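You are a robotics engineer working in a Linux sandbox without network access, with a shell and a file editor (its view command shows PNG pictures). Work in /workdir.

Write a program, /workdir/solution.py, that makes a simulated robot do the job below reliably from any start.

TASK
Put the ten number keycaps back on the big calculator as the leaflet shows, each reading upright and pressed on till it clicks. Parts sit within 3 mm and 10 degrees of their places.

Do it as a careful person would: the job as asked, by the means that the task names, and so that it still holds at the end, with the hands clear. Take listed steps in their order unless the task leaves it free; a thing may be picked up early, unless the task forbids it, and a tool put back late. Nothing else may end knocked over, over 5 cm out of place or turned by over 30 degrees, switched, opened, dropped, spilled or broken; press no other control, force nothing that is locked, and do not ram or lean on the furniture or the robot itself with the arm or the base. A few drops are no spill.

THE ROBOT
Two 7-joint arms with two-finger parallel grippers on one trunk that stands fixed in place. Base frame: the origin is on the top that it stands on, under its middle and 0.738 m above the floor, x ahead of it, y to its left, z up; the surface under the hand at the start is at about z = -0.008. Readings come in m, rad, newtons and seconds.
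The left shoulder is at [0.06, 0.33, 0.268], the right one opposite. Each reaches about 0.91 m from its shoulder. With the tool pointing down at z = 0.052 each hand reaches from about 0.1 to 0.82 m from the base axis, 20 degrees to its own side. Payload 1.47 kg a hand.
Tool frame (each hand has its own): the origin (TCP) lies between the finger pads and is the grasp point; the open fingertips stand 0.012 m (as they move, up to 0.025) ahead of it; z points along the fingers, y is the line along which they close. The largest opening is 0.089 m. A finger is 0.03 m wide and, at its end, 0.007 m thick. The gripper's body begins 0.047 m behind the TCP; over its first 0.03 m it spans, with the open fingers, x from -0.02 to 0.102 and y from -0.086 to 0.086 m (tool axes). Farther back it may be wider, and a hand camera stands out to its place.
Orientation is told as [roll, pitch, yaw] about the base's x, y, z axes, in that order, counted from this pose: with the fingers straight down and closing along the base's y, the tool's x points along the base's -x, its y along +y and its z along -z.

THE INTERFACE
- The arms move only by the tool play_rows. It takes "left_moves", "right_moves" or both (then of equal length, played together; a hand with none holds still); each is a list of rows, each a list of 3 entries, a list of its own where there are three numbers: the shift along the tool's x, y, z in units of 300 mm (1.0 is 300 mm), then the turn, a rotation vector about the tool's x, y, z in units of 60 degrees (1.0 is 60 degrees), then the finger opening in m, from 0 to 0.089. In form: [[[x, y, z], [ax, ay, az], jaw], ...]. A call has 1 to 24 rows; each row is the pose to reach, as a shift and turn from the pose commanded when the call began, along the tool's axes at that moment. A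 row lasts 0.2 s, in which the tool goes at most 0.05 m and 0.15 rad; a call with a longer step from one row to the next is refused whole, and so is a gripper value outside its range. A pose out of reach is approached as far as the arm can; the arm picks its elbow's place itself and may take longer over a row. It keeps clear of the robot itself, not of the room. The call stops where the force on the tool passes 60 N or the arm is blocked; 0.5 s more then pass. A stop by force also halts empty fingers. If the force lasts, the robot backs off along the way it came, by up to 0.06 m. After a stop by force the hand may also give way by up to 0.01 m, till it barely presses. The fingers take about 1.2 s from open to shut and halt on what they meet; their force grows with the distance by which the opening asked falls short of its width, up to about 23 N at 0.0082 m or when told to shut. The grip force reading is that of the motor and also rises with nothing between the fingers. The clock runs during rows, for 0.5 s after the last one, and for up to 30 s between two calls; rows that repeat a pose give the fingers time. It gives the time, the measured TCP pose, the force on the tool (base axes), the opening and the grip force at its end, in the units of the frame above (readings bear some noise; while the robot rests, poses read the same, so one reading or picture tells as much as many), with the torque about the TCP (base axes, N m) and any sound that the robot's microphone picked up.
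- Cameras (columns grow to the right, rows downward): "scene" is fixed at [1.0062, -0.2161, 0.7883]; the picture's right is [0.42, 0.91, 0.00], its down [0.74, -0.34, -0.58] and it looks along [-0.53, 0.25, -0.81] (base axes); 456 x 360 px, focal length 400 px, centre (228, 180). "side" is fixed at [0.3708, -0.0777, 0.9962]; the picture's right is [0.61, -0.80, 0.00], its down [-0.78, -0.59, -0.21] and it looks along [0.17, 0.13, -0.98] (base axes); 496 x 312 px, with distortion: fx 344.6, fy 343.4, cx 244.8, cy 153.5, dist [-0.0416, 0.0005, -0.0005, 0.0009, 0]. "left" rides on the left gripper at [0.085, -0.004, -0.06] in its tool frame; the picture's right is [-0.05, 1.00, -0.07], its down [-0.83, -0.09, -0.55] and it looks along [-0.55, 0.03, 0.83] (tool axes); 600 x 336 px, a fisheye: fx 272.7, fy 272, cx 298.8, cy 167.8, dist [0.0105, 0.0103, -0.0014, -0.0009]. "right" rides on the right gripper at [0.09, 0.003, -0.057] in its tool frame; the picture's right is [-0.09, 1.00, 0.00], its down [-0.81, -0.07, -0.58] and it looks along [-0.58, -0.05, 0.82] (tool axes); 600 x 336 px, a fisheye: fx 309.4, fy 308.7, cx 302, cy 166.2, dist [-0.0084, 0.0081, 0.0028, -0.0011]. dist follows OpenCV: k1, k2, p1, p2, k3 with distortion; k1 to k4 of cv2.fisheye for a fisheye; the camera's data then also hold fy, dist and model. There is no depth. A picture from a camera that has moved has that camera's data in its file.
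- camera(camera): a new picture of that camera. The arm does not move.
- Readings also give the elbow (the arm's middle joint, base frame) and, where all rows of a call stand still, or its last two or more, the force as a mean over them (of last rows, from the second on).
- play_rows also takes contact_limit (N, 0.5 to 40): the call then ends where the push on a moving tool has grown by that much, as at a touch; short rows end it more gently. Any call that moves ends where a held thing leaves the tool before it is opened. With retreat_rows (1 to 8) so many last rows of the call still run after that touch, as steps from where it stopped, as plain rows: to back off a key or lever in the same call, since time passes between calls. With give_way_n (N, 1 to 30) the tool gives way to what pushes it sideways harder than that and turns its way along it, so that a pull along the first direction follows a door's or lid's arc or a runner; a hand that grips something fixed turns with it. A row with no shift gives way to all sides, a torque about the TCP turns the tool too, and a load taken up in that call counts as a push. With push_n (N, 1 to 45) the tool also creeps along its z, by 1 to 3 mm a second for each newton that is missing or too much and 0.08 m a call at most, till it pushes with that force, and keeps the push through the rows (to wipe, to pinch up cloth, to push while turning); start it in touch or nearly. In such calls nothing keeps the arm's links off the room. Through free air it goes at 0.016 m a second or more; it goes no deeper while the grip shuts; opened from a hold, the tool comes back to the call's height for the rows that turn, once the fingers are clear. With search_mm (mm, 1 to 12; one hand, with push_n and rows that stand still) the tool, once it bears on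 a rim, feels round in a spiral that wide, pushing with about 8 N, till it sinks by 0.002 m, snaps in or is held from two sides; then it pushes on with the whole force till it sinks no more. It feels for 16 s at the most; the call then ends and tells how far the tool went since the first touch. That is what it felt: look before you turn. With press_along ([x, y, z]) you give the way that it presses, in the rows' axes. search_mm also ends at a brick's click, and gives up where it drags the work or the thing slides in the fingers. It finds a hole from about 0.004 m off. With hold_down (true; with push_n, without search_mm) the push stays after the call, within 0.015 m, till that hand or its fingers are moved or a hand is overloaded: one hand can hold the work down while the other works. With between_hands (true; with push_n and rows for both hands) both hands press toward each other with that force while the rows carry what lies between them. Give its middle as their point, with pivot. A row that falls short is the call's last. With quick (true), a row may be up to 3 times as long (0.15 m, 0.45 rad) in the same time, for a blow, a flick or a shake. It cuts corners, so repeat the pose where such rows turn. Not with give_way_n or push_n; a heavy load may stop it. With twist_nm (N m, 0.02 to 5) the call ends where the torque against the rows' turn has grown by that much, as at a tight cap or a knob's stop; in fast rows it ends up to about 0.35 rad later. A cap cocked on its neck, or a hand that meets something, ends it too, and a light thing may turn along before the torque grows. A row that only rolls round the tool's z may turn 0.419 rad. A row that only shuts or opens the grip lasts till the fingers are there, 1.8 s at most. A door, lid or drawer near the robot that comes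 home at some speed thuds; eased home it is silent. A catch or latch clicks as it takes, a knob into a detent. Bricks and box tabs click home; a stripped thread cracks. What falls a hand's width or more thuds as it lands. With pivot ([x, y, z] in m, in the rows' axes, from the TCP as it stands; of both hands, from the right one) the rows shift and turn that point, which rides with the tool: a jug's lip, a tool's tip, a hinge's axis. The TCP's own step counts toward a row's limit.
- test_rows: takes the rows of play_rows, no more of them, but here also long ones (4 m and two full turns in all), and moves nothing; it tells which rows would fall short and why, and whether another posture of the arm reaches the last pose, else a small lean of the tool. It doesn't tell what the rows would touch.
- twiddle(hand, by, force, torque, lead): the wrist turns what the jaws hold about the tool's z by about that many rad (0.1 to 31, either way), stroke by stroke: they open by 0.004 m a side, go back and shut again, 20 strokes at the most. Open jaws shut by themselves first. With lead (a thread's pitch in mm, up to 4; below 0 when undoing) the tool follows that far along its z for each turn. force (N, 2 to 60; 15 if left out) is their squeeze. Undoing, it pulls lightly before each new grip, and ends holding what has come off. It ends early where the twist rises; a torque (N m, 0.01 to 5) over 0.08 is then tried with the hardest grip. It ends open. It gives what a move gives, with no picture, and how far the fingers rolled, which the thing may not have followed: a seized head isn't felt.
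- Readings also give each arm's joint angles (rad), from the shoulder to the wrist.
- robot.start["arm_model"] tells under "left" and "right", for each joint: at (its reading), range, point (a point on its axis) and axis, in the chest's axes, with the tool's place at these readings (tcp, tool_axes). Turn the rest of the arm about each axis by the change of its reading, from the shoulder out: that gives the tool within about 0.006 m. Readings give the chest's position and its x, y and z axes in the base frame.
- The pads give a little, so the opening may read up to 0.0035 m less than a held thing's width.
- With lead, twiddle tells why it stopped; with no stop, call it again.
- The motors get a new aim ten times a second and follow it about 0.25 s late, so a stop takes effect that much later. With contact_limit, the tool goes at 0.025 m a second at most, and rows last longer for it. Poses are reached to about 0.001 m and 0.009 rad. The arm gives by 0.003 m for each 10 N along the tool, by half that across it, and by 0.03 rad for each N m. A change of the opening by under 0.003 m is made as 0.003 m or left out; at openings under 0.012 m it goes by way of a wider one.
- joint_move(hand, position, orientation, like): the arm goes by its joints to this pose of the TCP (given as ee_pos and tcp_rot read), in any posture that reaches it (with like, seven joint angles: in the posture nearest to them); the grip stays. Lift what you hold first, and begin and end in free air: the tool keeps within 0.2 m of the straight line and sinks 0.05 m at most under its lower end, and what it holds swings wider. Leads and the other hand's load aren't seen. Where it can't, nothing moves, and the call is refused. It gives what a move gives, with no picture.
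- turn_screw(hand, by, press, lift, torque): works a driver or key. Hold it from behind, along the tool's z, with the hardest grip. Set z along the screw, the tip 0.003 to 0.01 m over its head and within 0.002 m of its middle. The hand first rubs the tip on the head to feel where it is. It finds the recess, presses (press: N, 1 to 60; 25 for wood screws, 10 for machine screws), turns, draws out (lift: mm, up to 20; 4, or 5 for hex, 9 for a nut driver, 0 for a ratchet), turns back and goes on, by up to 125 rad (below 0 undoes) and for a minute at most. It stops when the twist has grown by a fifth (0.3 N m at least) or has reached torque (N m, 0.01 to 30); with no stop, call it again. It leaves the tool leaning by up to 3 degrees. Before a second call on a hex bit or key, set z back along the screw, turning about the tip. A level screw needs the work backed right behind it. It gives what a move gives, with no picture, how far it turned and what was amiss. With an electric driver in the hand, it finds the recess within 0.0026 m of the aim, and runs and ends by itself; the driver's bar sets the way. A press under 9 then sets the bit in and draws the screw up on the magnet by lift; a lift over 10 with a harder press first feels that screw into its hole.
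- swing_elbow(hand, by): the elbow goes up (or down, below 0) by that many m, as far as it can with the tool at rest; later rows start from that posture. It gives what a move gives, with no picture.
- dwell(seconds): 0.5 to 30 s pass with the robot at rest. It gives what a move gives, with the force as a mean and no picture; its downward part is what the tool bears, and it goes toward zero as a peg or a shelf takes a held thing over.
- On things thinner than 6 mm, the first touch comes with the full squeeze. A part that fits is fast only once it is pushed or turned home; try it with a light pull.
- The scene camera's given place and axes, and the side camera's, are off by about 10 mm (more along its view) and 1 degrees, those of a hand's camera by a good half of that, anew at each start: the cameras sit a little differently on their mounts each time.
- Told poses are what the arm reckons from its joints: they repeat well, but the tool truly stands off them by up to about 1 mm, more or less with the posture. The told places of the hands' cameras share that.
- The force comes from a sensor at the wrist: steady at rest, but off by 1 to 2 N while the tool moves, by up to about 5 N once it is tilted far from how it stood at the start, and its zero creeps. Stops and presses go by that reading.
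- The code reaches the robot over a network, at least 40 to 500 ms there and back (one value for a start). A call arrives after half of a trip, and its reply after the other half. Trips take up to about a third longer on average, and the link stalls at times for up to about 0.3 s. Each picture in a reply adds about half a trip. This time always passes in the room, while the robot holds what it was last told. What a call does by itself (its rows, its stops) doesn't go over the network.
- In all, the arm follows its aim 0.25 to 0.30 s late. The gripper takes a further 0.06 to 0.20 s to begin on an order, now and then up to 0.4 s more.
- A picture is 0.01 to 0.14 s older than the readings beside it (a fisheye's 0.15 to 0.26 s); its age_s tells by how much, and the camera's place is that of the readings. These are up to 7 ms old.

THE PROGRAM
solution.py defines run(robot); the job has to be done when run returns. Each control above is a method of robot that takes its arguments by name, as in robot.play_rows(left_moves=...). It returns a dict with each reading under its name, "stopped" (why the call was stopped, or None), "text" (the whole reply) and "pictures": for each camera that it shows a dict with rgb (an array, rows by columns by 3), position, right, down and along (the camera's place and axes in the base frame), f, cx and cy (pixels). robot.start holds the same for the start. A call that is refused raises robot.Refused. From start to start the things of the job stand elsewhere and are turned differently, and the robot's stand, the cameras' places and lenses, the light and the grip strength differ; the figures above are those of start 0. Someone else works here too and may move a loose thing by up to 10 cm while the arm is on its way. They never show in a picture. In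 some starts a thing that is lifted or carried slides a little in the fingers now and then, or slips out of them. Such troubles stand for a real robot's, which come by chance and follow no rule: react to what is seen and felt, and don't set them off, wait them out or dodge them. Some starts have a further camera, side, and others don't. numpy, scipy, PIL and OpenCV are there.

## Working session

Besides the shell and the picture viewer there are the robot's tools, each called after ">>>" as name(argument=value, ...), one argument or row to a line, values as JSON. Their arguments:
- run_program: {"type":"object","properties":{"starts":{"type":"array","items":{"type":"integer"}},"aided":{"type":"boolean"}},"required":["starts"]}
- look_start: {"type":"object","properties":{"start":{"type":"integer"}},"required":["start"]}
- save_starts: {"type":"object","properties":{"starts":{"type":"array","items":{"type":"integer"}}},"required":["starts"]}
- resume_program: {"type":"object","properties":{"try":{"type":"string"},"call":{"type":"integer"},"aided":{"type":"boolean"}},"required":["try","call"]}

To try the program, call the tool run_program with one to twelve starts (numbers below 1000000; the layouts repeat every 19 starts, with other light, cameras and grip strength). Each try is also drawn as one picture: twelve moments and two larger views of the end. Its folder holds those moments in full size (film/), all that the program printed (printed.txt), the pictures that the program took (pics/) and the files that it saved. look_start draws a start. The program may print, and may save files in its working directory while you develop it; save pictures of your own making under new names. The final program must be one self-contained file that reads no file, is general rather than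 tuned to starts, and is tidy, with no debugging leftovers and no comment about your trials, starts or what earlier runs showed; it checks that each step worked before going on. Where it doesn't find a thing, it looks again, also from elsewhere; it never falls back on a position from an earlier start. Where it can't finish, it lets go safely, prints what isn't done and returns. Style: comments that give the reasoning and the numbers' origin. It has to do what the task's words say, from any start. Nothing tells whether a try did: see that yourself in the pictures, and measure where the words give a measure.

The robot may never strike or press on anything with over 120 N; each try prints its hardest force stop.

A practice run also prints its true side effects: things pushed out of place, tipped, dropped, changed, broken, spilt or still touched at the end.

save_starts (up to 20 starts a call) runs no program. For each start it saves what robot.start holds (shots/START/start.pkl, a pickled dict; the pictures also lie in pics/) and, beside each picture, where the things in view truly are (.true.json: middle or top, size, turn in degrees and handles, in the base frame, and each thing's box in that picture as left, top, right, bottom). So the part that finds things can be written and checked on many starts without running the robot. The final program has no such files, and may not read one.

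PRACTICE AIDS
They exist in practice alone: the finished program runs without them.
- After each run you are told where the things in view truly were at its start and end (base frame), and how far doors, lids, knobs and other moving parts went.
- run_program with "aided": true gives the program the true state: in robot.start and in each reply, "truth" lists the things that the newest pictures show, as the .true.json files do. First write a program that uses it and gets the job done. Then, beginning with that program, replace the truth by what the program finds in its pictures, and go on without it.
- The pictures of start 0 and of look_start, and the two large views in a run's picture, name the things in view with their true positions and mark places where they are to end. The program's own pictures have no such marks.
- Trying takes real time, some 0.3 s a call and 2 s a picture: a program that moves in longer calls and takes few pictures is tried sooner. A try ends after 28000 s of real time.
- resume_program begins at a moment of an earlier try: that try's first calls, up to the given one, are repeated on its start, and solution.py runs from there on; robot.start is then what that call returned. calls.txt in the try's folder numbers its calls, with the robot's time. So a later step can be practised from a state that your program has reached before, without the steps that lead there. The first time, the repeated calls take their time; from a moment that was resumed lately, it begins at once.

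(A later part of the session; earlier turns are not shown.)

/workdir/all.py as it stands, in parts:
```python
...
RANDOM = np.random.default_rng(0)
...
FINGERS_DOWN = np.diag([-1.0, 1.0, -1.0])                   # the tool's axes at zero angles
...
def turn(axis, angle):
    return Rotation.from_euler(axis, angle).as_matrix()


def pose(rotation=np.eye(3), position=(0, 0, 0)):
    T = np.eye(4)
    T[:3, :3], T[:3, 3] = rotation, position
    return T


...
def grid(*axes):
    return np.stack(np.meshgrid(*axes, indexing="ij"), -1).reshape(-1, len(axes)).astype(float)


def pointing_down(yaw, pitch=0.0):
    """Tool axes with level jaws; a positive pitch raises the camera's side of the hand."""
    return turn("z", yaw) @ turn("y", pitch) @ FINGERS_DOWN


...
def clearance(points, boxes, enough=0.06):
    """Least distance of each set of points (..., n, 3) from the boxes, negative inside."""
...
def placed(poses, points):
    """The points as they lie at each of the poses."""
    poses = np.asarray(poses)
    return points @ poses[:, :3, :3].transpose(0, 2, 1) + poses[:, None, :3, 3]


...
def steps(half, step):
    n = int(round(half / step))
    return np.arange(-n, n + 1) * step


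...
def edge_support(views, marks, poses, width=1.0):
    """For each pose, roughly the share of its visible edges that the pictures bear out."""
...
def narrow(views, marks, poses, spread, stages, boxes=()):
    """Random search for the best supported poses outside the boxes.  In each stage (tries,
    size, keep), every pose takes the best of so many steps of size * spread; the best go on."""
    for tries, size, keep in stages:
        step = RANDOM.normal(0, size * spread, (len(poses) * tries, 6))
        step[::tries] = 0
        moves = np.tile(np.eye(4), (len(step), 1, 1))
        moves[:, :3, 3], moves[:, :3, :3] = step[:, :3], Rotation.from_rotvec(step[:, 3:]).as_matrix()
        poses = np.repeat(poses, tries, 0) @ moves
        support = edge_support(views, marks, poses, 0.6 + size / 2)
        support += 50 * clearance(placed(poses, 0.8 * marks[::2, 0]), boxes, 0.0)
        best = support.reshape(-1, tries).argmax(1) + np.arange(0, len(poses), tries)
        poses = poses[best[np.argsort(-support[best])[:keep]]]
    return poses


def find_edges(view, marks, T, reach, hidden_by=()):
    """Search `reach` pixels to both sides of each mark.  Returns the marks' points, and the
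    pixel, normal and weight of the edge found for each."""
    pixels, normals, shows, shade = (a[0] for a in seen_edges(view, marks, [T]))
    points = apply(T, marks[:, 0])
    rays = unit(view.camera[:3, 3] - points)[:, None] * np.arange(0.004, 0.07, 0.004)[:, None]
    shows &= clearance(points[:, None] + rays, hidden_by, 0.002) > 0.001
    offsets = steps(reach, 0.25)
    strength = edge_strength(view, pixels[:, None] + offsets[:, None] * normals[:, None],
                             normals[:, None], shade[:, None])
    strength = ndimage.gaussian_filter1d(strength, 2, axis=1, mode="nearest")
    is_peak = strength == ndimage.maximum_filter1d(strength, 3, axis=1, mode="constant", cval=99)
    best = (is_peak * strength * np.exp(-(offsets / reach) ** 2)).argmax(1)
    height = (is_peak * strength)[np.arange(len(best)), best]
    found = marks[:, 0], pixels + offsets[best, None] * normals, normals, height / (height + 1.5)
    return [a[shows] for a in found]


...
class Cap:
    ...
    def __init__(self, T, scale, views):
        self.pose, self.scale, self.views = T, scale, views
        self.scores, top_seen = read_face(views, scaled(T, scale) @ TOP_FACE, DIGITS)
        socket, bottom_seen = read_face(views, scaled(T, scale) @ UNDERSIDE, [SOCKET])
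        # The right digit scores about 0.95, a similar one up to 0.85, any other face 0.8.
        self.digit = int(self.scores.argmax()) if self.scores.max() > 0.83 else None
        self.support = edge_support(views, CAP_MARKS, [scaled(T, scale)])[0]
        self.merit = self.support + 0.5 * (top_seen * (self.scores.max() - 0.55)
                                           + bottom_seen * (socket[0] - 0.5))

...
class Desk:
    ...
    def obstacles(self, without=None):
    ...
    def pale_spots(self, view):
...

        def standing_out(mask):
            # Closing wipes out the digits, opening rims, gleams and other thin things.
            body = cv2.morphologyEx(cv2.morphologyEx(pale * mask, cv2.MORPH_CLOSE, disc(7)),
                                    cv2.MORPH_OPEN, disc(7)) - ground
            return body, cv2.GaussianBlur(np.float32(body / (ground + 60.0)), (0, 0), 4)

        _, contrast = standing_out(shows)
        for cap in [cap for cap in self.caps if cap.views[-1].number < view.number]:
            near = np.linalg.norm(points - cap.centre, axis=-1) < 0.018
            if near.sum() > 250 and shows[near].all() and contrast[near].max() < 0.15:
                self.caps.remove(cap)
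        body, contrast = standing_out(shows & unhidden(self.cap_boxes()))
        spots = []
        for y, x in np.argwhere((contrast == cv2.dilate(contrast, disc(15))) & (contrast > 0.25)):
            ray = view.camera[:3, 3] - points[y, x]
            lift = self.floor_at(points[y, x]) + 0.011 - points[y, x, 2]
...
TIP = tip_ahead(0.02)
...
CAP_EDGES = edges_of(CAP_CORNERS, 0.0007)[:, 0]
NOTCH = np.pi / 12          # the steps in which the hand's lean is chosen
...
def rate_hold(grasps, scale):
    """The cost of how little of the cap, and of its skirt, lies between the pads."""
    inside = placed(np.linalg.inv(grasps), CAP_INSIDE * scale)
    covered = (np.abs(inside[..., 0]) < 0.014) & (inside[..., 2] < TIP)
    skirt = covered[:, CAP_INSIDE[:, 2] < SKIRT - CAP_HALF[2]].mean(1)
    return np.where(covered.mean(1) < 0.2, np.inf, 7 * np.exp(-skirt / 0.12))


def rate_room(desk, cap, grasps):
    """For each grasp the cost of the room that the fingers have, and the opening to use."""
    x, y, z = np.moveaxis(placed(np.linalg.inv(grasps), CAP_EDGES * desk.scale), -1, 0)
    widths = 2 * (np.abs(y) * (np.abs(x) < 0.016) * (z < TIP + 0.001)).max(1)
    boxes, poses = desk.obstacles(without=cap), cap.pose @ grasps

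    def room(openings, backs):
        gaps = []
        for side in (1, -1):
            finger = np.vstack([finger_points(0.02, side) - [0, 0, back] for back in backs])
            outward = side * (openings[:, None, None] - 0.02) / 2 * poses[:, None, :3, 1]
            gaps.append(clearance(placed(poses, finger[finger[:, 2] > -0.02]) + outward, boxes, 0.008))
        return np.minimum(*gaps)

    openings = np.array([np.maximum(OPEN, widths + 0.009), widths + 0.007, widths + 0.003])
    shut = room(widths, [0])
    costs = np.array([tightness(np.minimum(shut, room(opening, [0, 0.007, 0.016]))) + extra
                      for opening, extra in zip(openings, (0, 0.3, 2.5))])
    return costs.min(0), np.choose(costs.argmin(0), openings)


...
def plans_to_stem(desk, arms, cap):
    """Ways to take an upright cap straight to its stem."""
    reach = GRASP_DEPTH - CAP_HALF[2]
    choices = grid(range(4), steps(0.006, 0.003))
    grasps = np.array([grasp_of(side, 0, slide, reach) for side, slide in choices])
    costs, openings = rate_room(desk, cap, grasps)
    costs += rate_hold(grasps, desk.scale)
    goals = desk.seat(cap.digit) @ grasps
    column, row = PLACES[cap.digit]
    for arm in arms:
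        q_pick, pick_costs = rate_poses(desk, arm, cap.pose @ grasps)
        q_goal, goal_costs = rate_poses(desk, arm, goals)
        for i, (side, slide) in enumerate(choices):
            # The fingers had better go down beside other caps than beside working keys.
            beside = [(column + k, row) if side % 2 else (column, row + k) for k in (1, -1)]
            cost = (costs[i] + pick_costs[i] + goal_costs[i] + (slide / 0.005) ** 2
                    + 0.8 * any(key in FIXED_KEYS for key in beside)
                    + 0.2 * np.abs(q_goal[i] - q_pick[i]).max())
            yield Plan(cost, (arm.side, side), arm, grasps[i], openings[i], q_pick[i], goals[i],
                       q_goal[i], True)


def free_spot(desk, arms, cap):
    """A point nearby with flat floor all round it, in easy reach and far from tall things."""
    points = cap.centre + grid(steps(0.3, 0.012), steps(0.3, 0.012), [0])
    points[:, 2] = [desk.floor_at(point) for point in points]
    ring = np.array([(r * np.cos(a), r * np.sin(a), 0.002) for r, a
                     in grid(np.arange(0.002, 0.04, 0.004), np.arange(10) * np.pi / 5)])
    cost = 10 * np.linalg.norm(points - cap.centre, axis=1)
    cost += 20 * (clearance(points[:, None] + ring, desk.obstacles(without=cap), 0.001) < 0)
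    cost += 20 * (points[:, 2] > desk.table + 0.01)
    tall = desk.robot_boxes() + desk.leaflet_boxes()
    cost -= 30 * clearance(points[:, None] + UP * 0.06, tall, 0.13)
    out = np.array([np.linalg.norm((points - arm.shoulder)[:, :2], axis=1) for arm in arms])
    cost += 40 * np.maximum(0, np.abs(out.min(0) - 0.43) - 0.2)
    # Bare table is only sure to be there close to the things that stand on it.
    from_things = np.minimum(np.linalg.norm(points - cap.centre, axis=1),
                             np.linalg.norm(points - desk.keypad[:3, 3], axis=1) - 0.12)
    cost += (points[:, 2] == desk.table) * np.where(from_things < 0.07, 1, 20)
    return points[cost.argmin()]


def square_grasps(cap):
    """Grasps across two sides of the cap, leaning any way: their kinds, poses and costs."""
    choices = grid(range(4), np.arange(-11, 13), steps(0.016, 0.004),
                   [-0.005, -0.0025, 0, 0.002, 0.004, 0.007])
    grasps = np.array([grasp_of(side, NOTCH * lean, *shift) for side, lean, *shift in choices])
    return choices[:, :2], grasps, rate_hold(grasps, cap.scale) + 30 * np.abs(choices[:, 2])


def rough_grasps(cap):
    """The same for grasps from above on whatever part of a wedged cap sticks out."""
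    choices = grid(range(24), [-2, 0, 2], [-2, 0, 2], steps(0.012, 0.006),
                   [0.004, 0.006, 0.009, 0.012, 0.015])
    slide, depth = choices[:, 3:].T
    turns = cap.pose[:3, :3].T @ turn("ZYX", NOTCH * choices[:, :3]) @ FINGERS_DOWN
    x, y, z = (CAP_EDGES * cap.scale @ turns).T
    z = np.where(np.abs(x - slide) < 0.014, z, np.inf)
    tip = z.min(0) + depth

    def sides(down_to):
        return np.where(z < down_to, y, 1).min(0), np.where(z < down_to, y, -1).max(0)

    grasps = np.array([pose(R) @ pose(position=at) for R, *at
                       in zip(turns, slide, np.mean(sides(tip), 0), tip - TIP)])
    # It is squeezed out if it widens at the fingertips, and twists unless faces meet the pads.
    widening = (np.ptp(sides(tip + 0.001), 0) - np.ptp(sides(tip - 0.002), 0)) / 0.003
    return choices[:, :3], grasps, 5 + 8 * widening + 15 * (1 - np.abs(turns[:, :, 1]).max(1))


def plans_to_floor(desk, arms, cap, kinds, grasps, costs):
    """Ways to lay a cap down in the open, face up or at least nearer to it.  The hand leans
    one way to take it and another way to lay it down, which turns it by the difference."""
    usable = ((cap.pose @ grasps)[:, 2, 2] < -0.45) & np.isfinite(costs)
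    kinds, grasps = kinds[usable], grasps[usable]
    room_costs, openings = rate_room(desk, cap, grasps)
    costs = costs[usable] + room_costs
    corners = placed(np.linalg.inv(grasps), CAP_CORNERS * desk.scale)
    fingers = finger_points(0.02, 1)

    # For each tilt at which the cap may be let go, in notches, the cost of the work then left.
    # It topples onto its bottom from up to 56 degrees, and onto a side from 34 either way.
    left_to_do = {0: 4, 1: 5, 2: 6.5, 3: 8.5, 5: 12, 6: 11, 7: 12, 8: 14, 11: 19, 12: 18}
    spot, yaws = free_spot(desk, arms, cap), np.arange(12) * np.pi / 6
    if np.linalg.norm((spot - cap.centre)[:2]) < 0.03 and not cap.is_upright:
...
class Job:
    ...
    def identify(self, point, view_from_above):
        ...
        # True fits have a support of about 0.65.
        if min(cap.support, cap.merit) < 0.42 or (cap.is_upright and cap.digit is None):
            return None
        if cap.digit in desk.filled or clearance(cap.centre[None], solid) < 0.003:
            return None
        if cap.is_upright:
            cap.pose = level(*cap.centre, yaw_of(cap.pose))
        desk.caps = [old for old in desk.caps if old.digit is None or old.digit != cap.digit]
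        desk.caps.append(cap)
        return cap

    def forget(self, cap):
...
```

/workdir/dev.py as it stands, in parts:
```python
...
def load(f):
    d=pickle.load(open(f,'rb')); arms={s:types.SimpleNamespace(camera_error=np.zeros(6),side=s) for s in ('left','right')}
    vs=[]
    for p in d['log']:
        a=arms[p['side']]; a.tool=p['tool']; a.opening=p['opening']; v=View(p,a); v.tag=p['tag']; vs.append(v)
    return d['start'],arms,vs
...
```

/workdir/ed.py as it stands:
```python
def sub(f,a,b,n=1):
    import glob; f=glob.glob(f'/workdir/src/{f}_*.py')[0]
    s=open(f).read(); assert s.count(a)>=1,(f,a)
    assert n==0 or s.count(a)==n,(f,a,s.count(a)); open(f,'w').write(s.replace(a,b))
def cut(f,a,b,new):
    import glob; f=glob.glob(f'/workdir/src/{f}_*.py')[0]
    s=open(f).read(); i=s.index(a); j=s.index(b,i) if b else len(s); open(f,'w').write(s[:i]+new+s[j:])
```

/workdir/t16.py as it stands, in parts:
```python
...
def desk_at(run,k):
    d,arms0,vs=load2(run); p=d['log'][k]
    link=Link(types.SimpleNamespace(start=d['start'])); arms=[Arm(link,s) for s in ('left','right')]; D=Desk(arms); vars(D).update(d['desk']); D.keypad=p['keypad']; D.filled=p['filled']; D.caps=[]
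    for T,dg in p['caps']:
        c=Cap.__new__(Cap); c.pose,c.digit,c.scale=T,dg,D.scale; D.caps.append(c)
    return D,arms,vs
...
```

>>> run_program(
  starts=[24,32,33,35,36,37,38,45,46,47,50,53],
  aided=true,
)

```text
start 24: the program ran to its end; ended at 1278 s after 766 calls; force stops 0; side effects: none; picture: runs/019_start24/film.png
truly, at the start (base frame, m): big desk calculator middle [0.28, 0.163, 0.019], turned -84.0 degrees; number keycap middle [0.224, 0.328, 0.001], turned -152.0 degrees; number keycap middle [0.209, 0.393, 0.001], turned -48.0 degrees; number keycap middle [0.386, 0.357, 0.001], turned 101.0 degrees; number keycap middle [0.321, 0.426, 0.001], turned -59.0 degrees; number keycap middle [0.208, 0.521, 0.001], turned -84.0 degrees; number keycap middle [0.23, -0.028, 0.001], turned 31.0 degrees; number keycap middle [0.11, -0.112, -0.003], turned -133.0 degrees; number keycap middle [0.356, -0.072, 0.001], turned -127.0 degrees; number keycap middle [0.362, -0.135, 0.001], turned -98.0 degrees; number keycap middle [0.266, -0.184, 0.001], turned -57.0 degrees; calculator leaflet middle [0.55, 0.219, 0.123], turned -93.0 degrees; brown keycap tray middle [0.295, -0.099, -0.003], turned -86.0 degrees
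truly, at the end (base frame, m): big desk calculator middle [0.28, 0.164, 0.019], turned -84.0 degrees; number keycap middle [0.254, 0.189, 0.017], turned -85.0 degrees; number keycap middle [0.286, 0.136, 0.017], turned -85.0 degrees; number keycap middle [0.227, 0.186, 0.017], turned -85.0 degrees; number keycap middle [0.26, 0.133, 0.017], turned -83.0 degrees; number keycap middle [0.2, 0.183, 0.017], turned -87.0 degrees; number keycap middle [0.28, 0.192, 0.017], turned -84.0 degrees; number keycap middle [0.23, 0.158, 0.017], turned -83.0 degrees; number keycap middle [0.257, 0.161, 0.017], turned -84.0 degrees; number keycap middle [0.283, 0.164, 0.017], turned -83.0 degrees; number keycap middle [0.233, 0.13, 0.017], turned -84.0 degrees
All ten keycaps are on.
filled [9, 8, 7, 6, 5, 4, 3, 2, 1, 0] real 2943 pics 110 fails {'refused': 2, 'find_leaflet': 1, 'reach': 5, 'press': 4, 'pick': 3} laid 2

start 32: the program ran to its end; ended at 932 s after 538 calls; force stops 0; side effects: none; picture: runs/019_start32/film.png
truly, at the start (base frame, m): big desk calculator middle [0.316, -0.002, 0.029], turned -104.0 degrees; number keycap middle [0.299, 0.228, 0.01], turned -147.0 degrees; number keycap middle [0.306, 0.272, 0.01], turned 161.0 degrees; number keycap middle [0.386, 0.182, 0.01], turned 118.0 degrees; number keycap middle [0.402, 0.244, 0.01], turned 30.0 degrees; number keycap middle [0.376, 0.343, 0.01], turned 75.0 degrees; number keycap middle [0.219, -0.187, 0.01], turned -81.0 degrees; number keycap middle [0.197, -0.309, 0.01], turned -87.0 degrees; number keycap middle [0.375, -0.184, 0.01], turned 147.0 degrees; number keycap middle [0.373, -0.25, 0.01], turned 155.0 degrees; number keycap middle [0.258, -0.354, 0.01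], turned -64.0 degrees; blue keycap tray middle [0.388, 0.294, 0.005], turned -99.0 degrees; calculator leaflet middle [0.607, -0.053, 0.132], turned -101.0 degrees; brown keycap tray middle [0.294, -0.275, 0.005], turned -89.0 degrees
truly, at the end (base frame, m): big desk calculator middle [0.316, -0.002, 0.029], turned -104.0 degrees; number keycap middle [0.298, 0.033, 0.027], turned -104.0 degrees; number keycap middle [0.312, -0.032, 0.027], turned -106.0 degrees; number keycap middle [0.271, 0.04, 0.027], turned -105.0 degrees; number keycap middle [0.284, -0.024, 0.027], turned -105.0 degrees; number keycap middle [0.243, 0.047, 0.027], turned -105.0 degrees; number keycap middle [0.326, 0.026, 0.027], turned -105.0 degrees; number keycap middle [0.263, 0.011, 0.027], turned -104.0 degrees; number keycap middle [0.291, 0.004, 0.027], turned -105.0 degrees; number keycap middle [0.319, -0.003, 0.027], turned -104.0 degrees; number keycap middle [0.256, -0.017, 0.027], turned -104.0 degrees
All ten keycaps are on.
filled [9, 8, 7, 6, 5, 4, 3, 2, 1, 0] real 2549 pics 80 fails {'shows_on_stem': 2} laid 2

start 33: the program ran to its end; ended at 1083 s after 602 calls; force stops 0; side effects: none; picture: runs/019_start33/film.png
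truly, at the start (base frame, m): big desk calculator middle [0.28, 0.08, 0.024], turned -80.0 degrees; number keycap middle [0.202, 0.247, 0.005], turned -170.0 degrees; number keycap middle [0.183, 0.306, 0.005], turned 92.0 degrees; number keycap middle [0.34, 0.283, 0.005], turned -75.0 degrees; number keycap middle [0.301, 0.326, 0.005], turned 59.0 degrees; number keycap middle [0.21, 0.412, 0.005], turned -171.0 degrees; number keycap middle [0.273, -0.058, 0.005], turned 114.0 degrees; number keycap middle [0.252, -0.189, 0.005], turned 11.0 degrees; number keycap middle [0.341, -0.091, 0.005], turned 41.0 degrees; number keycap middle [0.393, -0.198, 0.005], turned -79.0 degrees; number keycap middle [0.329, -0.254, 0.005], turned -26.0 degrees; brown keycap tray middle [0.347, -0.159, 0.0], turned -80.0 degrees; blue keycap tray middle [0.253, 0.345, 0.0], turned -76.0 degrees; calculator leaflet middle [0.571, 0.129, 0.126], turned -88.0 degrees
truly, at the end (base frame, m): big desk calculator middle [0.28, 0.08, 0.024], turned -80.0 degrees; number keycap middle [0.249, 0.105, 0.023], turned -80.0 degrees; number keycap middle [0.289, 0.05, 0.023], turned -79.0 degrees; number keycap middle [0.22, 0.1, 0.023], turned -80.0 degrees; number keycap middle [0.26, 0.045, 0.023], turned -80.0 degrees; number keycap middle [0.192, 0.095, 0.023], turned -81.0 degrees; number keycap middle [0.278, 0.11, 0.023], turned -79.0 degrees; number keycap middle [0.226, 0.07, 0.023], turned -79.0 degrees; number keycap middle [0.254, 0.075, 0.023], turned -79.0 degrees; number keycap middle [0.283, 0.08, 0.023], turned -82.0 degrees; number keycap middle [0.231, 0.04, 0.023], turned -80.0 degrees
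All ten keycaps are on.
filled [9, 8, 7, 6, 5, 4, 3, 2, 1, 0] real 2746 pics 82 fails {'find_leaflet': 1, 'shows_on_stem': 1} laid 3

start 35: the program did not end by itself; ended at 456 s after 302 calls; force stops 0; side effects: none; picture: runs/019_start35/film.png
truly, at the start (base frame, m): big desk calculator middle [0.301, 0.047, 0.023], turned -87.0 degrees; number keycap middle [0.214, 0.242, 0.005], turned -163.0 degrees; number keycap middle [0.212, 0.295, 0.005], turned 79.0 degrees; number keycap middle [0.355, 0.244, 0.005], turned -42.0 degrees; number keycap middle [0.421, 0.238, 0.001], turned -163.0 degrees; number keycap middle [0.225, 0.427, 0.005], turned -151.0 degrees; number keycap middle [0.234, -0.115, 0.005], turned -111.0 degrees; number keycap middle [0.206, -0.148, 0.005], turned 56.0 degrees; number keycap middle [0.317, -0.081, 0.005], turned -1.0 degrees; number keycap middle [0.298, -0.147, 0.005], turned -158.0 degrees; number keycap middle [0.25, -0.252, 0.005], turned 16.0 degrees; calculator leaflet middle [0.556, -0.019, 0.128], turned -81.0 degrees; blue keycap tray middle [0.279, 0.326, 0.001], turned -86.0 degrees; brown keycap tray middle [0.296, -0.183, 0.001], turned -89.0 degrees
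truly, at the end (base frame, m): big desk calculator middle [0.301, 0.047, 0.023], turned -87.0 degrees; number keycap middle [0.214, 0.242, 0.005], turned -163.0 degrees; number keycap middle [0.347, -0.125, 0.008], turned 30.0 degrees; number keycap middle [0.355, 0.244, 0.005], turned -42.0 degrees; number keycap middle [0.421, 0.238, 0.001], turned -163.0 degrees; number keycap middle [0.225, 0.427, 0.005], turned -151.0 degrees; number keycap middle [0.234, -0.115, 0.005], turned -111.0 degrees; number keycap middle [0.206, -0.148, 0.005], turned 56.0 degrees; number keycap middle [0.317, -0.081, 0.005], turned -1.0 degrees; number keycap middle [0.298, -0.147, 0.005], turned -158.0 degrees; number keycap middle [0.25, -0.252, 0.005], turned 16.0 degrees; brown keycap tray middle [0.296, -0.183, 0.001], turned -89.0 degrees; calculator leaflet middle [0.556, -0.019, 0.128], turned -81.0 degrees

start 36: the program ran to its end; ended at 845 s after 544 calls; force stops 0; side effects: none; picture: runs/019_start36/film.png
truly, at the start (base frame, m): big desk calculator middle [0.301, 0.059, 0.023], turned -97.0 degrees; number keycap middle [0.222, 0.201, 0.005], turned -125.0 degrees; number keycap middle [0.246, 0.335, 0.005], turned 82.0 degrees; number keycap middle [0.374, 0.258, 0.005], turned 113.0 degrees; number keycap middle [0.379, 0.367, 0.005], turned 98.0 degrees; number keycap middle [0.301, 0.37, 0.005], turned -160.0 degrees; number keycap middle [0.236, -0.156, 0.005], turned 176.0 degrees; number keycap middle [0.102, -0.226, 0.001], turned 82.0 degrees; number keycap middle [0.354, -0.132, 0.005], turned 155.0 degrees; number keycap middle [0.343, -0.179, 0.005], turned 146.0 degrees; number keycap middle [0.278, -0.276, 0.005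], turned 169.0 degrees; calculator leaflet middle [0.57, 0.04, 0.126], turned -95.0 degrees; brown keycap tray middle [0.295, -0.2, 0.0], turned -92.0 degrees; blue keycap tray middle [0.308, 0.305, 0.0], turned -94.0 degrees
truly, at the end (base frame, m): big desk calculator middle [0.301, 0.059, 0.023], turned -97.0 degrees; number keycap middle [0.281, 0.09, 0.021], turned -97.0 degrees; number keycap middle [0.301, 0.03, 0.021], turned -97.0 degrees; number keycap middle [0.253, 0.094, 0.021], turned -97.0 degrees; number keycap middle [0.273, 0.033, 0.021], turned -97.0 degrees; number keycap middle [0.226, 0.097, 0.021], turned -97.0 degrees; number keycap middle [0.308, 0.087, 0.021], turned -99.0 degrees; number keycap middle [0.249, 0.065, 0.021], turned -97.0 degrees; number keycap middle [0.277, 0.062, 0.021], turned -97.0 degrees; number keycap middle [0.305, 0.058, 0.021], turned -97.0 degrees; number keycap middle [0.246, 0.037, 0.021], turned -97.0 degrees
All ten keycaps are on.
filled [9, 8, 7, 6, 5, 4, 3, 2, 1, 0] real 2495 pics 77 fails {} laid 2

start 37: the program ran to its end; ended at 1027 s after 649 calls; force stops 0; side effects: none; picture: runs/019_start37/film.png
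truly, at the start (base frame, m): big desk calculator middle [0.312, -0.094, 0.027], turned -82.0 degrees; number keycap middle [0.339, 0.143, 0.009], turned -28.0 degrees; number keycap middle [0.252, 0.096, 0.009], turned 94.0 degrees; number keycap middle [0.283, 0.222, 0.009], turned 17.0 degrees; number keycap middle [0.203, 0.175, 0.009], turned -39.0 degrees; number keycap middle [0.257, 0.319, 0.005], turned -149.0 degrees; number keycap middle [0.313, -0.261, 0.009], turned 32.0 degrees; number keycap middle [0.291, -0.34, 0.009], turned 4.0 degrees; number keycap middle [0.405, -0.208, 0.009], turned -73.0 degrees; number keycap middle [0.441, -0.33, 0.009], turned 73.0 degrees; number keycap middle [0.35, -0.392, 0.009], turned -145.0 degrees; calculator leaflet middle [0.538, 0.067, 0.131], turned -72.0 degrees; brown keycap tray middle [0.384, -0.328, 0.004], turned -72.0 degrees; blue keycap tray middle [0.254, 0.171, 0.004], turned 16.0 degrees
truly, at the end (base frame, m): big desk calculator middle [0.312, -0.094, 0.027], turned -82.0 degrees; number keycap middle [0.284, -0.07, 0.026], turned -82.0 degrees; number keycap middle [0.319, -0.122, 0.026], turned -82.0 degrees; number keycap middle [0.257, -0.073, 0.026], turned -81.0 degrees; number keycap middle [0.292, -0.125, 0.026], turned -82.0 degrees; number keycap middle [0.23, -0.077, 0.026], turned -82.0 degrees; number keycap middle [0.311, -0.066, 0.026], turned -81.0 degrees; number keycap middle [0.261, -0.101, 0.026], turned -82.0 degrees; number keycap middle [0.288, -0.098, 0.026], turned -82.0 degrees; number keycap middle [0.315, -0.094, 0.026], turned -82.0 degrees; number keycap middle [0.265, -0.129, 0.026], turned -82.0 degrees
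All ten keycaps are on.
filled [9, 8, 7, 6, 5, 4, 3, 2, 1, 0] real 2723 pics 97 fails {'find_leaflet': 3, 'shows_on_stem': 1, 'press': 1, 'transfer': 1} laid 4

start 38: the program ran to its end; ended at 1007 s after 579 calls; force stops 0; side effects: none; picture: runs/019_start38/film.png
truly, at the start (base frame, m): big desk calculator middle [0.495, 0.112, 0.02], turned 19.0 degrees; number keycap middle [0.376, 0.022, 0.003], turned -114.0 degrees; number keycap middle [0.314, -0.016, 0.003], turned -166.0 degrees; number keycap middle [0.337, 0.168, 0.003], turned -67.0 degrees; number keycap middle [0.205, 0.126, 0.003], turned -33.0 degrees; number keycap middle [0.177, 0.0, 0.003], turned -100.0 degrees; number keycap middle [0.721, 0.131, 0.003], turned 97.0 degrees; number keycap middle [0.843, -0.01, -0.001], turned 154.0 degrees; number keycap middle [0.674, 0.195, 0.003], turned 81.0 degrees; number keycap middle [0.745, 0.213, 0.003], turned 34.0 degrees; number keycap middle [0.829, 0.17, 0.003], turned 51.0 degrees; calculator leaflet middle [0.432, 0.386, 0.125], turned 16.0 degrees; blue keycap tray middle [0.267, 0.056, -0.002], turned 20.0 degrees
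truly, at the end (base frame, m): big desk calculator middle [0.495, 0.112, 0.02], turned 19.0 degrees; number keycap middle [0.476, 0.081, 0.018], turned 19.0 degrees; number keycap middle [0.52, 0.124, 0.018], turned 20.0 degrees; number keycap middle [0.485, 0.056, 0.018], turned 18.0 degrees; number keycap middle [0.528, 0.099, 0.018], turned 21.0 degrees; number keycap middle [0.494, 0.031, 0.018], turned 19.0 degrees; number keycap middle [0.468, 0.106, 0.018], turned 18.0 degrees; number keycap middle [0.511, 0.065, 0.018], turned 19.0 degrees; number keycap middle [0.502, 0.09, 0.018], turned 18.0 degrees; number keycap middle [0.494, 0.115, 0.018], turned 18.0 degrees; number keycap middle [0.537, 0.074, 0.018], turned 19.0 degrees
All ten keycaps are on.
filled [9, 8, 7, 6, 5, 4, 3, 2, 1, 0] real 2639 pics 83 fails {'pick': 1} laid 2

start 45: the program ran to its end; ended at 844 s after 523 calls; force stops 0; side effects: none; picture: runs/019_start45/film.png
truly, at the start (base frame, m): big desk calculator middle [0.345, -0.032, 0.024], turned -88.0 degrees; number keycap middle [0.276, 0.199, 0.004], turned 96.0 degrees; number keycap middle [0.309, 0.286, 0.004], turned -28.0 degrees; number keycap middle [0.317, 0.233, 0.004], turned -122.0 degrees; number keycap middle [0.414, 0.241, 0.004], turned -83.0 degrees; number keycap middle [0.346, 0.366, 0.004], turned -27.0 degrees; number keycap middle [0.28, -0.186, 0.004], turned -40.0 degrees; number keycap middle [0.252, -0.268, 0.01], turned 133.0 degrees; number keycap middle [0.344, -0.159, 0.004], turned 177.0 degrees; number keycap middle [0.356, -0.291, 0.004], turned 108.0 degrees; number keycap middle [0.311, -0.331, 0.004], turned 161.0 degrees; calculator leaflet middle [0.591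, -0.102, 0.126], turned -81.0 degrees; brown keycap tray middle [0.352, -0.264, -0.001], turned -85.0 degrees; blue keycap tray middle [0.369, 0.261, -0.001], turned -107.0 degrees
truly, at the end (base frame, m): big desk calculator middle [0.345, -0.032, 0.024], turned -88.0 degrees; number keycap middle [0.318, -0.003, 0.022], turned -89.0 degrees; number keycap middle [0.35, -0.062, 0.022], turned -88.0 degrees; number keycap middle [0.289, -0.004, 0.022], turned -87.0 degrees; number keycap middle [0.321, -0.063, 0.022], turned -89.0 degrees; number keycap middle [0.26, -0.005, 0.022], turned -87.0 degrees; number keycap middle [0.347, -0.002, 0.022], turned -88.0 degrees; number keycap middle [0.291, -0.034, 0.022], turned -88.0 degrees; number keycap middle [0.32, -0.033, 0.022], turned -88.0 degrees; number keycap middle [0.349, -0.032, 0.022], turned -88.0 degrees; number keycap middle [0.292, -0.064, 0.022], turned -87.0 degrees
All ten keycaps are on.
filled [9, 8, 7, 6, 5, 4, 3, 2, 1, 0] real 2475 pics 75 fails {} laid 1

start 46: the program ran to its end; ended at 951 s after 583 calls; force stops 0; side effects: none; picture: runs/019_start46/film.png
truly, at the start (base frame, m): big desk calculator middle [0.343, 0.057, 0.027], turned -107.0 degrees; number keycap middle [0.256, 0.251, 0.009], turned -145.0 degrees; number keycap middle [0.263, 0.321, 0.009], turned -77.0 degrees; number keycap middle [0.386, 0.262, 0.009], turned 30.0 degrees; number keycap middle [0.35, 0.351, 0.009], turned -158.0 degrees; number keycap middle [0.279, 0.365, 0.009], turned -34.0 degrees; number keycap middle [0.272, -0.156, 0.009], turned 34.0 degrees; number keycap middle [0.163, -0.252, 0.006], turned -36.0 degrees; number keycap middle [0.424, -0.164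, 0.014], turned -118.0 degrees; number keycap middle [0.386, -0.272, 0.009], turned 100.0 degrees; number keycap middle [0.288, -0.294, 0.009], turned 177.0 degrees; brown keycap tray middle [0.318, -0.24, 0.005], turned -94.0 degrees; blue keycap tray middle [0.328, 0.323, 0.005], turned -91.0 degrees; calculator leaflet middle [0.595, 0.066, 0.132], turned -101.0 degrees
truly, at the end (base frame, m): big desk calculator middle [0.343, 0.056, 0.027], turned -107.0 degrees; number keycap middle [0.327, 0.09, 0.026], turned -107.0 degrees; number keycap middle [0.337, 0.028, 0.026], turned -106.0 degrees; number keycap middle [0.301, 0.098, 0.026], turned -108.0 degrees; number keycap middle [0.311, 0.035, 0.026], turned -107.0 degrees; number keycap middle [0.275, 0.105, 0.026], turned -108.0 degrees; number keycap middle [0.354, 0.082, 0.026], turned -107.0 degrees; number keycap middle [0.293, 0.07, 0.026], turned -107.0 degrees; number keycap middle [0.319, 0.063, 0.026], turned -107.0 degrees; number keycap middle [0.345, 0.055, 0.026], turned -107.0 degrees; number keycap middle [0.285, 0.043, 0.026], turned -107.0 degrees
All ten keycaps are on.
filled [9, 8, 7, 6, 5, 4, 3, 2, 1, 0] real 2605 pics 84 fails {'shows_on_stem': 7} laid 2

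start 47: the program ran to its end; ended at 866 s after 535 calls; force stops 0; side effects: none; picture: runs/019_start47/film.png
truly, at the start (base frame, m): big desk calculator middle [0.294, 0.078, 0.018], turned -123.0 degrees; number keycap middle [0.329, 0.28, 0.001], turned 31.0 degrees; number keycap middle [0.358, 0.351, 0.001], turned 27.0 degrees; number keycap middle [0.445, 0.219, 0.001], turned 8.0 degrees; number keycap middle [0.408, 0.325, 0.001], turned 22.0 degrees; number keycap middle [0.44, 0.358, 0.001], turned 140.0 degrees; number keycap middle [0.138, -0.028, 0.001], turned -110.0 degrees; number keycap middle [0.12, -0.103, 0.001], turned -159.0 degrees; number keycap middle [0.236, -0.072, 0.001], turned 117.0 degrees; number keycap middle [0.254, -0.123, 0.001], turned 160.0 degrees; number keycap middle [0.087, -0.192, 0.001], turned 72.0 degrees; blue keycap tray middle [0.447, 0.311, -0.003], turned -122.0 degrees; calculator leaflet middle [0.515, -0.076, 0.123], turned -122.0 degrees; brown keycap tray middle [0.166, -0.134, -0.003], turned -121.0 degrees
truly, at the end (base frame, m): big desk calculator middle [0.294, 0.078, 0.018], turned -123.0 degrees; number keycap middle [0.289, 0.114, 0.017], turned -122.0 degrees; number keycap middle [0.282, 0.052, 0.017], turned -123.0 degrees; number keycap middle [0.266, 0.129, 0.017], turned -123.0 degrees; number keycap middle [0.259, 0.067, 0.017], turned -124.0 degrees; number keycap middle [0.244, 0.144, 0.017], turned -123.0 degrees; number keycap middle [0.312, 0.1, 0.017], turned -124.0 degrees; number keycap middle [0.251, 0.105, 0.017], turned -123.0 degrees; number keycap middle [0.274, 0.091, 0.017], turned -122.0 degrees; number keycap middle [0.297, 0.076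, 0.017], turned -123.0 degrees; number keycap middle [0.236, 0.082, 0.017], turned -122.0 degrees
All ten keycaps are on.
filled [9, 8, 7, 6, 5, 4, 3, 2, 1, 0] real 2511 pics 79 fails {'find_leaflet': 1} laid 2

start 50: the program ran to its end; ended at 1001 s after 579 calls; force stops 0; side effects: none; picture: runs/019_start50/film.png
truly, at the start (base frame, m): big desk calculator middle [0.295, 0.086, 0.024], turned -117.0 degrees; number keycap middle [0.282, 0.276, 0.014], turned 54.0 degrees; number keycap middle [0.416, 0.353, 0.006], turned 27.0 degrees; number keycap middle [0.392, 0.228, 0.006], turned 70.0 degrees; number keycap middle [0.456, 0.227, 0.006], turned -153.0 degrees; number keycap middle [0.466, 0.343, 0.006], turned 80.0 degrees; number keycap middle [0.131, -0.015, 0.006], turned 80.0 degrees; number keycap middle [0.078, -0.113, 0.006], turned -146.0 degrees; number keycap middle [0.248, -0.093, 0.006], turned -27.0 degrees; number keycap middle [0.191, -0.211, 0.006], turned -78.0 degrees; number keycap middle [0.076, -0.162, 0.006], turned 57.0 degrees; calculator leaflet middle [0.513, -0.03, 0.128], turned -120.0 degrees; brown keycap tray middle [0.146, -0.109, 0.002], turned -122.0 degrees; blue keycap tray middle [0.44, 0.292, 0.002], turned -134.0 degrees
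truly, at the end (base frame, m): big desk calculator middle [0.294, 0.084, 0.024], turned -117.0 degrees; number keycap middle [0.285, 0.121, 0.023], turned -117.0 degrees; number keycap middle [0.284, 0.058, 0.023], turned -115.0 degrees; number keycap middle [0.261, 0.133, 0.023], turned -118.0 degrees; number keycap middle [0.259, 0.07, 0.023], turned -117.0 degrees; number keycap middle [0.236, 0.146, 0.023], turned -118.0 degrees; number keycap middle [0.31, 0.108, 0.023], turned -117.0 degrees; number keycap middle [0.248, 0.108, 0.023], turned -117.0 degrees; number keycap middle [0.272, 0.095, 0.023], turned -117.0 degrees; number keycap middle [0.297, 0.083, 0.023], turned -118.0 degrees; number keycap middle [0.235, 0.083, 0.023], turned -116.0 degrees
All ten keycaps are on.
filled [9, 8, 7, 6, 5, 4, 3, 2, 1, 0] real 2652 pics 84 fails {'find_leaflet': 1, 'shows_on_stem': 6} laid 3

start 53: the program ran to its end; ended at 1459 s after 884 calls; force stops 0; side effects: none; picture: runs/019_start53/film.png
truly, at the start (base frame, m): big desk calculator middle [0.328, -0.073, 0.026], turned -84.0 degrees; number keycap middle [0.215, 0.03, 0.008], turned -63.0 degrees; number keycap middle [0.184, 0.123, 0.008], turned 73.0 degrees; number keycap middle [0.343, 0.104, 0.008], turned 50.0 degrees; number keycap middle [0.216, 0.181, 0.008], turned -84.0 degrees; number keycap middle [0.194, 0.254, 0.008], turned -30.0 degrees; number keycap middle [0.271, -0.263, 0.008], turned -159.0 degrees; number keycap middle [0.285, -0.332, 0.008], turned 28.0 degrees; number keycap middle [0.329, -0.235, 0.008], turned -73.0 degrees; number keycap middle [0.347, -0.285, 0.008], turned 162.0 degrees; number keycap middle [0.327, -0.362, 0.008], turned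 -161.0 degrees; calculator leaflet middle [0.546, -0.033, 0.13], turned -81.0 degrees; brown keycap tray middle [0.353, -0.305, 0.003], turned -80.0 degrees; blue keycap tray middle [0.251, 0.186, 0.003], turned -72.0 degrees
truly, at the end (base frame, m): big desk calculator middle [0.328, -0.073, 0.026], turned -84.0 degrees; number keycap middle [0.3, -0.046, 0.025], turned -85.0 degrees; number keycap middle [0.334, -0.101, 0.025], turned -83.0 degrees; number keycap middle [0.273, -0.049, 0.025], turned -85.0 degrees; number keycap middle [0.306, -0.104, 0.025], turned -85.0 degrees; number keycap middle [0.245, -0.052, 0.025], turned -85.0 degrees; number keycap middle [0.328, -0.044, 0.025], turned -85.0 degrees; number keycap middle [0.275, -0.078, 0.025], turned -84.0 degrees; number keycap middle [0.303, -0.075, 0.025], turned -84.0 degrees; number keycap middle [0.331, -0.072, 0.025], turned -84.0 degrees; number keycap middle [0.278, -0.106, 0.025], turned -85.0 degrees
All ten keycaps are on.
filled [9, 8, 7, 6, 5, 4, 3, 2, 1, 0] real 3156 pics 142 fails {'put_on_stem': 1, 'identify': 8, 'inspect_spot': 3} laid 4
```

```bash
cd /workdir && ls runs/019_start35 runs/019_start35/pics | head -20; cat runs/019_start35/printed.txt | tail -30; tail -5 runs/019_start35/calls.txt | cut -c1-300; free -m
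```

```text
runs/019_start35:
calls.txt
film
film.png
pics
printed.txt
solution.py

runs/019_start35/pics:
000_left.json
000_left.png
000_right.json
000_right.png
000_scene.json
000_scene.png
000_side.json
000_side.png
007_right.json
007_right.png
011_right.json
298 448.9 s play_rows
299 453.4 s joint_move
300 454.4 s play_rows
301 455.5 s dwell
302 455.6 s camera
               total        used        free      shared  buff/cache   available
Mem:            3984         356        3309          13         545        3627
Swap:              0           0           0
```

```bash
cd /workdir && wc -c runs/019_start35/printed.txt; ls runs/019_start35/pics/*.png | xargs -n1 basename | tr '\n' ' '; ls -la --time-style=full-iso runs/019_start35 runs/019_start35/pics | awk '{print $7,$9}' | tail -4; dmesg 2>/dev/null | tail -5; cat sheet.py
```

```text
0 runs/019_start35/printed.txt
000_left.png 000_right.png 000_scene.png 000_side.png 007_right.png 011_right.png 016_left.png 020_left.png 025_left.png 031_left.png 037_left.png 042_left.png 053_left.png 060_right.png 063_right.png 069_right.png 075_right.png 082_right.png 087_right.png 098_right.png 104_left.png 109_left.png 115_left.png 121_left.png 127_left.png 132_left.png 138_left.png 144_left.png 149_left.png 154_left.png 159_left.png 164_left.png 171_right.png 176_right.png 182_right.png 187_right.png 193_right.png 198_right.png 204_left.png 208_left.png 214_left.png 219_right.png 224_right.png 229_right.png 236_left.png 251_left.png 255_left.png 261_left.png 266_left.png 283_right.png 287_right.png 292_right.png 297_right.png 303_right.png 308_right.png 324_right.png 329_right.png 334_right.png 339_right.png 345_right.png 00:00:00.000000000 339_right.json
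00:00:00.000000000 339_right.png
00:00:00.000000000 345_right.json
00:00:00.000000000 345_right.png
import sys,glob,cv2,numpy as np,os
def sheet(files,out,cols=3,scale=1):
    ims=[]
    for f in files:
        im=cv2.imread(f) if isinstance(f,str) else f
        if scale!=1: im=cv2.resize(im,None,fx=scale,fy=scale,interpolation=cv2.INTER_CUBIC if scale>1 else cv2.INTER_AREA)
        if isinstance(f,str): cv2.putText(im,os.path.basename(f)[:-4],(5,15),0,0.5,(0,255,255),1)
        ims.append(im)
    H=max(i.shape[0] for i in ims);W=max(i.shape[1] for i in ims)
    rows=(len(ims)+cols-1)//cols
    o=np.zeros((rows*H,cols*W,3),np.uint8)
    for k,i in enumerate(ims):
        if i.ndim==2: i=np.dstack([i]*3)
        o[k//cols*H:k//cols*H+i.shape[0],k%cols*W:k%cols*W+i.shape[1]]=i
    cv2.imwrite(out,o)
if __name__=='__main__':
    sheet(sys.argv[4:],sys.argv[1],int(sys.argv[2]),float(sys.argv[3]))
```

View /workdir/runs/019_start35/film.png

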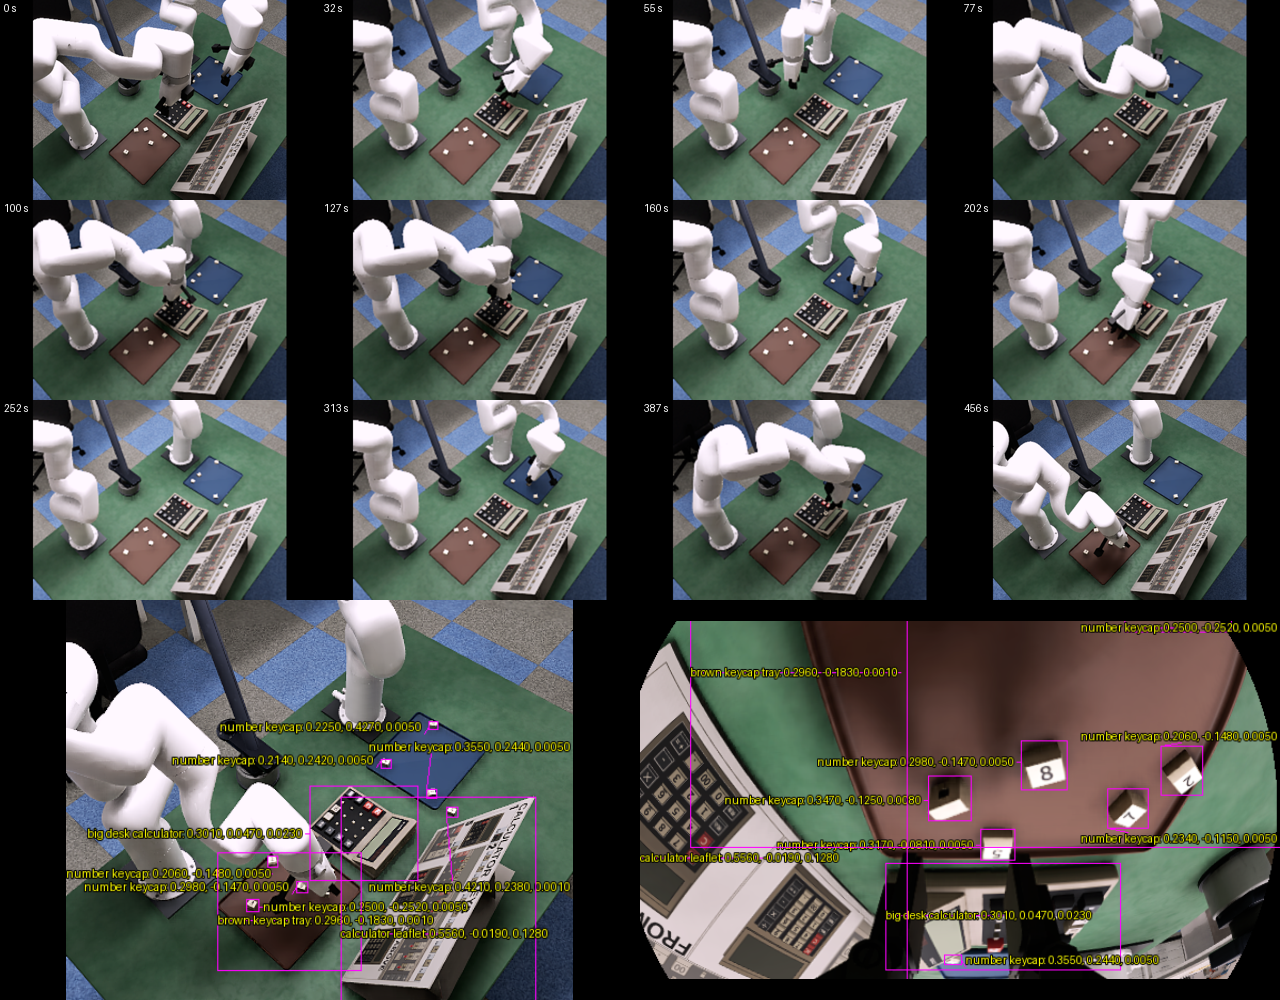

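```bash
cd /workdir && python - <<'E'
from ed import *
sub('a','def pointing_down(','''def in_batches(function, items):
    """function(items), worked out piecemeal so that its arrays stay small."""
    return np.concatenate([function(items[k:k + 500]) for k in range(0, len(items), 500)])


def pointing_down(''')
cut('c','    for tries, size, keep in stages:','def find_edges','''    def rate(poses):
        inside = clearance(placed(poses, 0.8 * marks[::2, 0]), boxes, 0.0)
        return edge_support(views, marks, poses, 0.6 + size / 2) + 50 * inside

    for tries, size, keep in stages:
        step = RANDOM.normal(0, size * spread, (len(poses) * tries, 6))
        step[::tries] = 0
        moves = np.tile(np.eye(4), (len(step), 1, 1))
        moves[:, :3, 3] = step[:, :3]
        moves[:, :3, :3] = Rotation.from_rotvec(step[:, 3:]).as_matrix()
        poses = np.repeat(poses, tries, 0) @ moves
        support = in_batches(rate, poses)
        best = support.reshape(-1, tries).argmax(1) + np.arange(0, len(poses), tries)
        poses = poses[best[np.argsort(-support[best])[:keep]]]
    return poses


''')
sub('e',"        self.pose, self.scale, self.views = T, scale, views\n","        self.pose, self.scale, self.views = T, scale, views\n        self.last_view = views[-1].number\n")
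sub('f',"cap.views[-1].number <","cap.last_view <")
sub('i',"        desk.caps.append(cap)\n","        desk.caps.append(cap)\n        views.clear()               # pictures are large, and these have done their work\n")
sub('h','''    return costs.min(0), np.choose(costs.argmin(0), openings)''','''    return np.c_[costs.min(0), np.choose(costs.argmin(0), openings)]''')
sub('h',"    costs, openings = rate_room(desk, cap, grasps)\n","    costs, openings = rate_room(desk, cap, grasps).T\n")
sub('h',"    room_costs, openings = rate_room(desk, cap, grasps)\n","    room_costs, openings = in_batches(lambda some: rate_room(desk, cap, some), grasps).T\n")
sub('h',"    return choices[:, :2], grasps, rate_hold(grasps, cap.scale) + 30 * np.abs(choices[:, 2])",
"    holds = in_batches(lambda some: rate_hold(some, cap.scale), grasps)\n    return choices[:, :2], grasps, holds + 30 * np.abs(choices[:, 2])")
cut('h','def rough_grasps','def plans_to_floor','''def rough_grasps(cap):
    """The same for grasps from above on whatever part of a wedged cap sticks out."""
    found = []
    for kind in grid(range(24), [-2, 0, 2], [-2, 0, 2]):
        R = cap.pose[:3, :3].T @ turn("ZYX", NOTCH * kind) @ FINGERS_DOWN
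        points = CAP_EDGES * cap.scale @ R
        for slide in steps(0.012, 0.006):
            _, y, z = points[np.abs(points[:, 0] - slide) < 0.014].T
            for tip in z.min() + np.array([0.004, 0.006, 0.009, 0.012, 0.015]):
                middle = (y[z < tip].min() + y[z < tip].max()) / 2
                # It is squeezed out if it widens at the fingertips, and twists unless its
                # faces are parallel to the pads.
                widening = (np.ptp(y[z < tip + 0.001]) - np.ptp(y[z < tip - 0.002])) / 0.003
                cost = 5 + 8 * widening + 15 * (1 - np.abs(R[:, 1]).max())
                found.append((kind, pose(R, R @ [slide, middle, tip - TIP]), cost))
    return map(np.array, zip(*found))


''')
sub('h',"    cost += 20 * (clearance(points[:, None] + ring, desk.obstacles(without=cap), 0.001) < 0)",
"    boxes = desk.obstacles(without=cap)\n    cost += 20 * in_batches(lambda some: clearance(some[:, None] + ring, boxes, 0.001) < 0, points)")
E
sed -i 's/c.pose,c.digit,c.scale=T,dg,D.scale;/c.pose,c.digit,c.scale,c.last_view=T,dg,D.scale,1e9;/' t16.py; python t18.py; python t16.py | head -9; sed -n 196,203p runs/019_start35/calls.txt | tr '\n' ';'; python -c "
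import json
for k in ('236_left','251_left','255_left'): print(json.load(open(f'runs/019_start35/pics/{k}.json'))['position'])"; python sheet.py v/a.png 2 1 runs/019_start35/pics/{236,251}_left.png
```

```text
rss 97.88
any 11 MB 7.9 s
leaflet 13 MB 2.2 s
trays 86 MB 0.6 s
spots 53 MB 0.2 s
square 19 MB 0.5 s
 floor 12 MB 0.6 s
rough 3 MB 0.5 s
 floor 14 MB 5.5 s
free 8 MB 0.3 s
018_start15 [ 0.358 -0.113  0.028] 0.5404038471242423 0.7784354707194023 inside -0.0014921646794484843
square_grasps 1.3
   16.5 right [1, -8] False open0.028 in-tool[-0.012 -0.     0.025] closing[-1.  0.  0.] endtilt105
   18.2 right [1, -9] False open0.028 in-tool[-0.008 -0.     0.027] closing[-1.  0.  0.] endtilt105
   18.9 right [1, -9] False open0.028 in-tool[-0.008 -0.     0.027] closing[-1.  0.  0.] endtilt120
rough_grasps 2.6
   19.7 right [23, 2, 0] False open0.034 in-tool[-0.012 -0.     0.031] closing[-0.994 -0.102  0.037] endtilt110
   20.3 right [0, 2, 0] False open0.034 in-tool[-0.012  0.     0.031] closing[-0.988  0.134 -0.074] endtilt95
   21.5 left [0, 2, 0] False open0.034 in-tool[-0.012  0.     0.031] closing[-0.988  0.134 -0.074] endtilt110
196 290.1 s play_rows;197 293.3 s joint_move;198 296.0 s joint_move;199 297.0 s play_rows;200 298.1 s dwell;201 298.2 s camera;202 300.0 s play_rows;203 301.6 s play_rows;[0.3188, 0.2674, 0.1026]
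[0.2832, 0.272, 0.416]
[0.2832, 0.2785, 0.1704]
```

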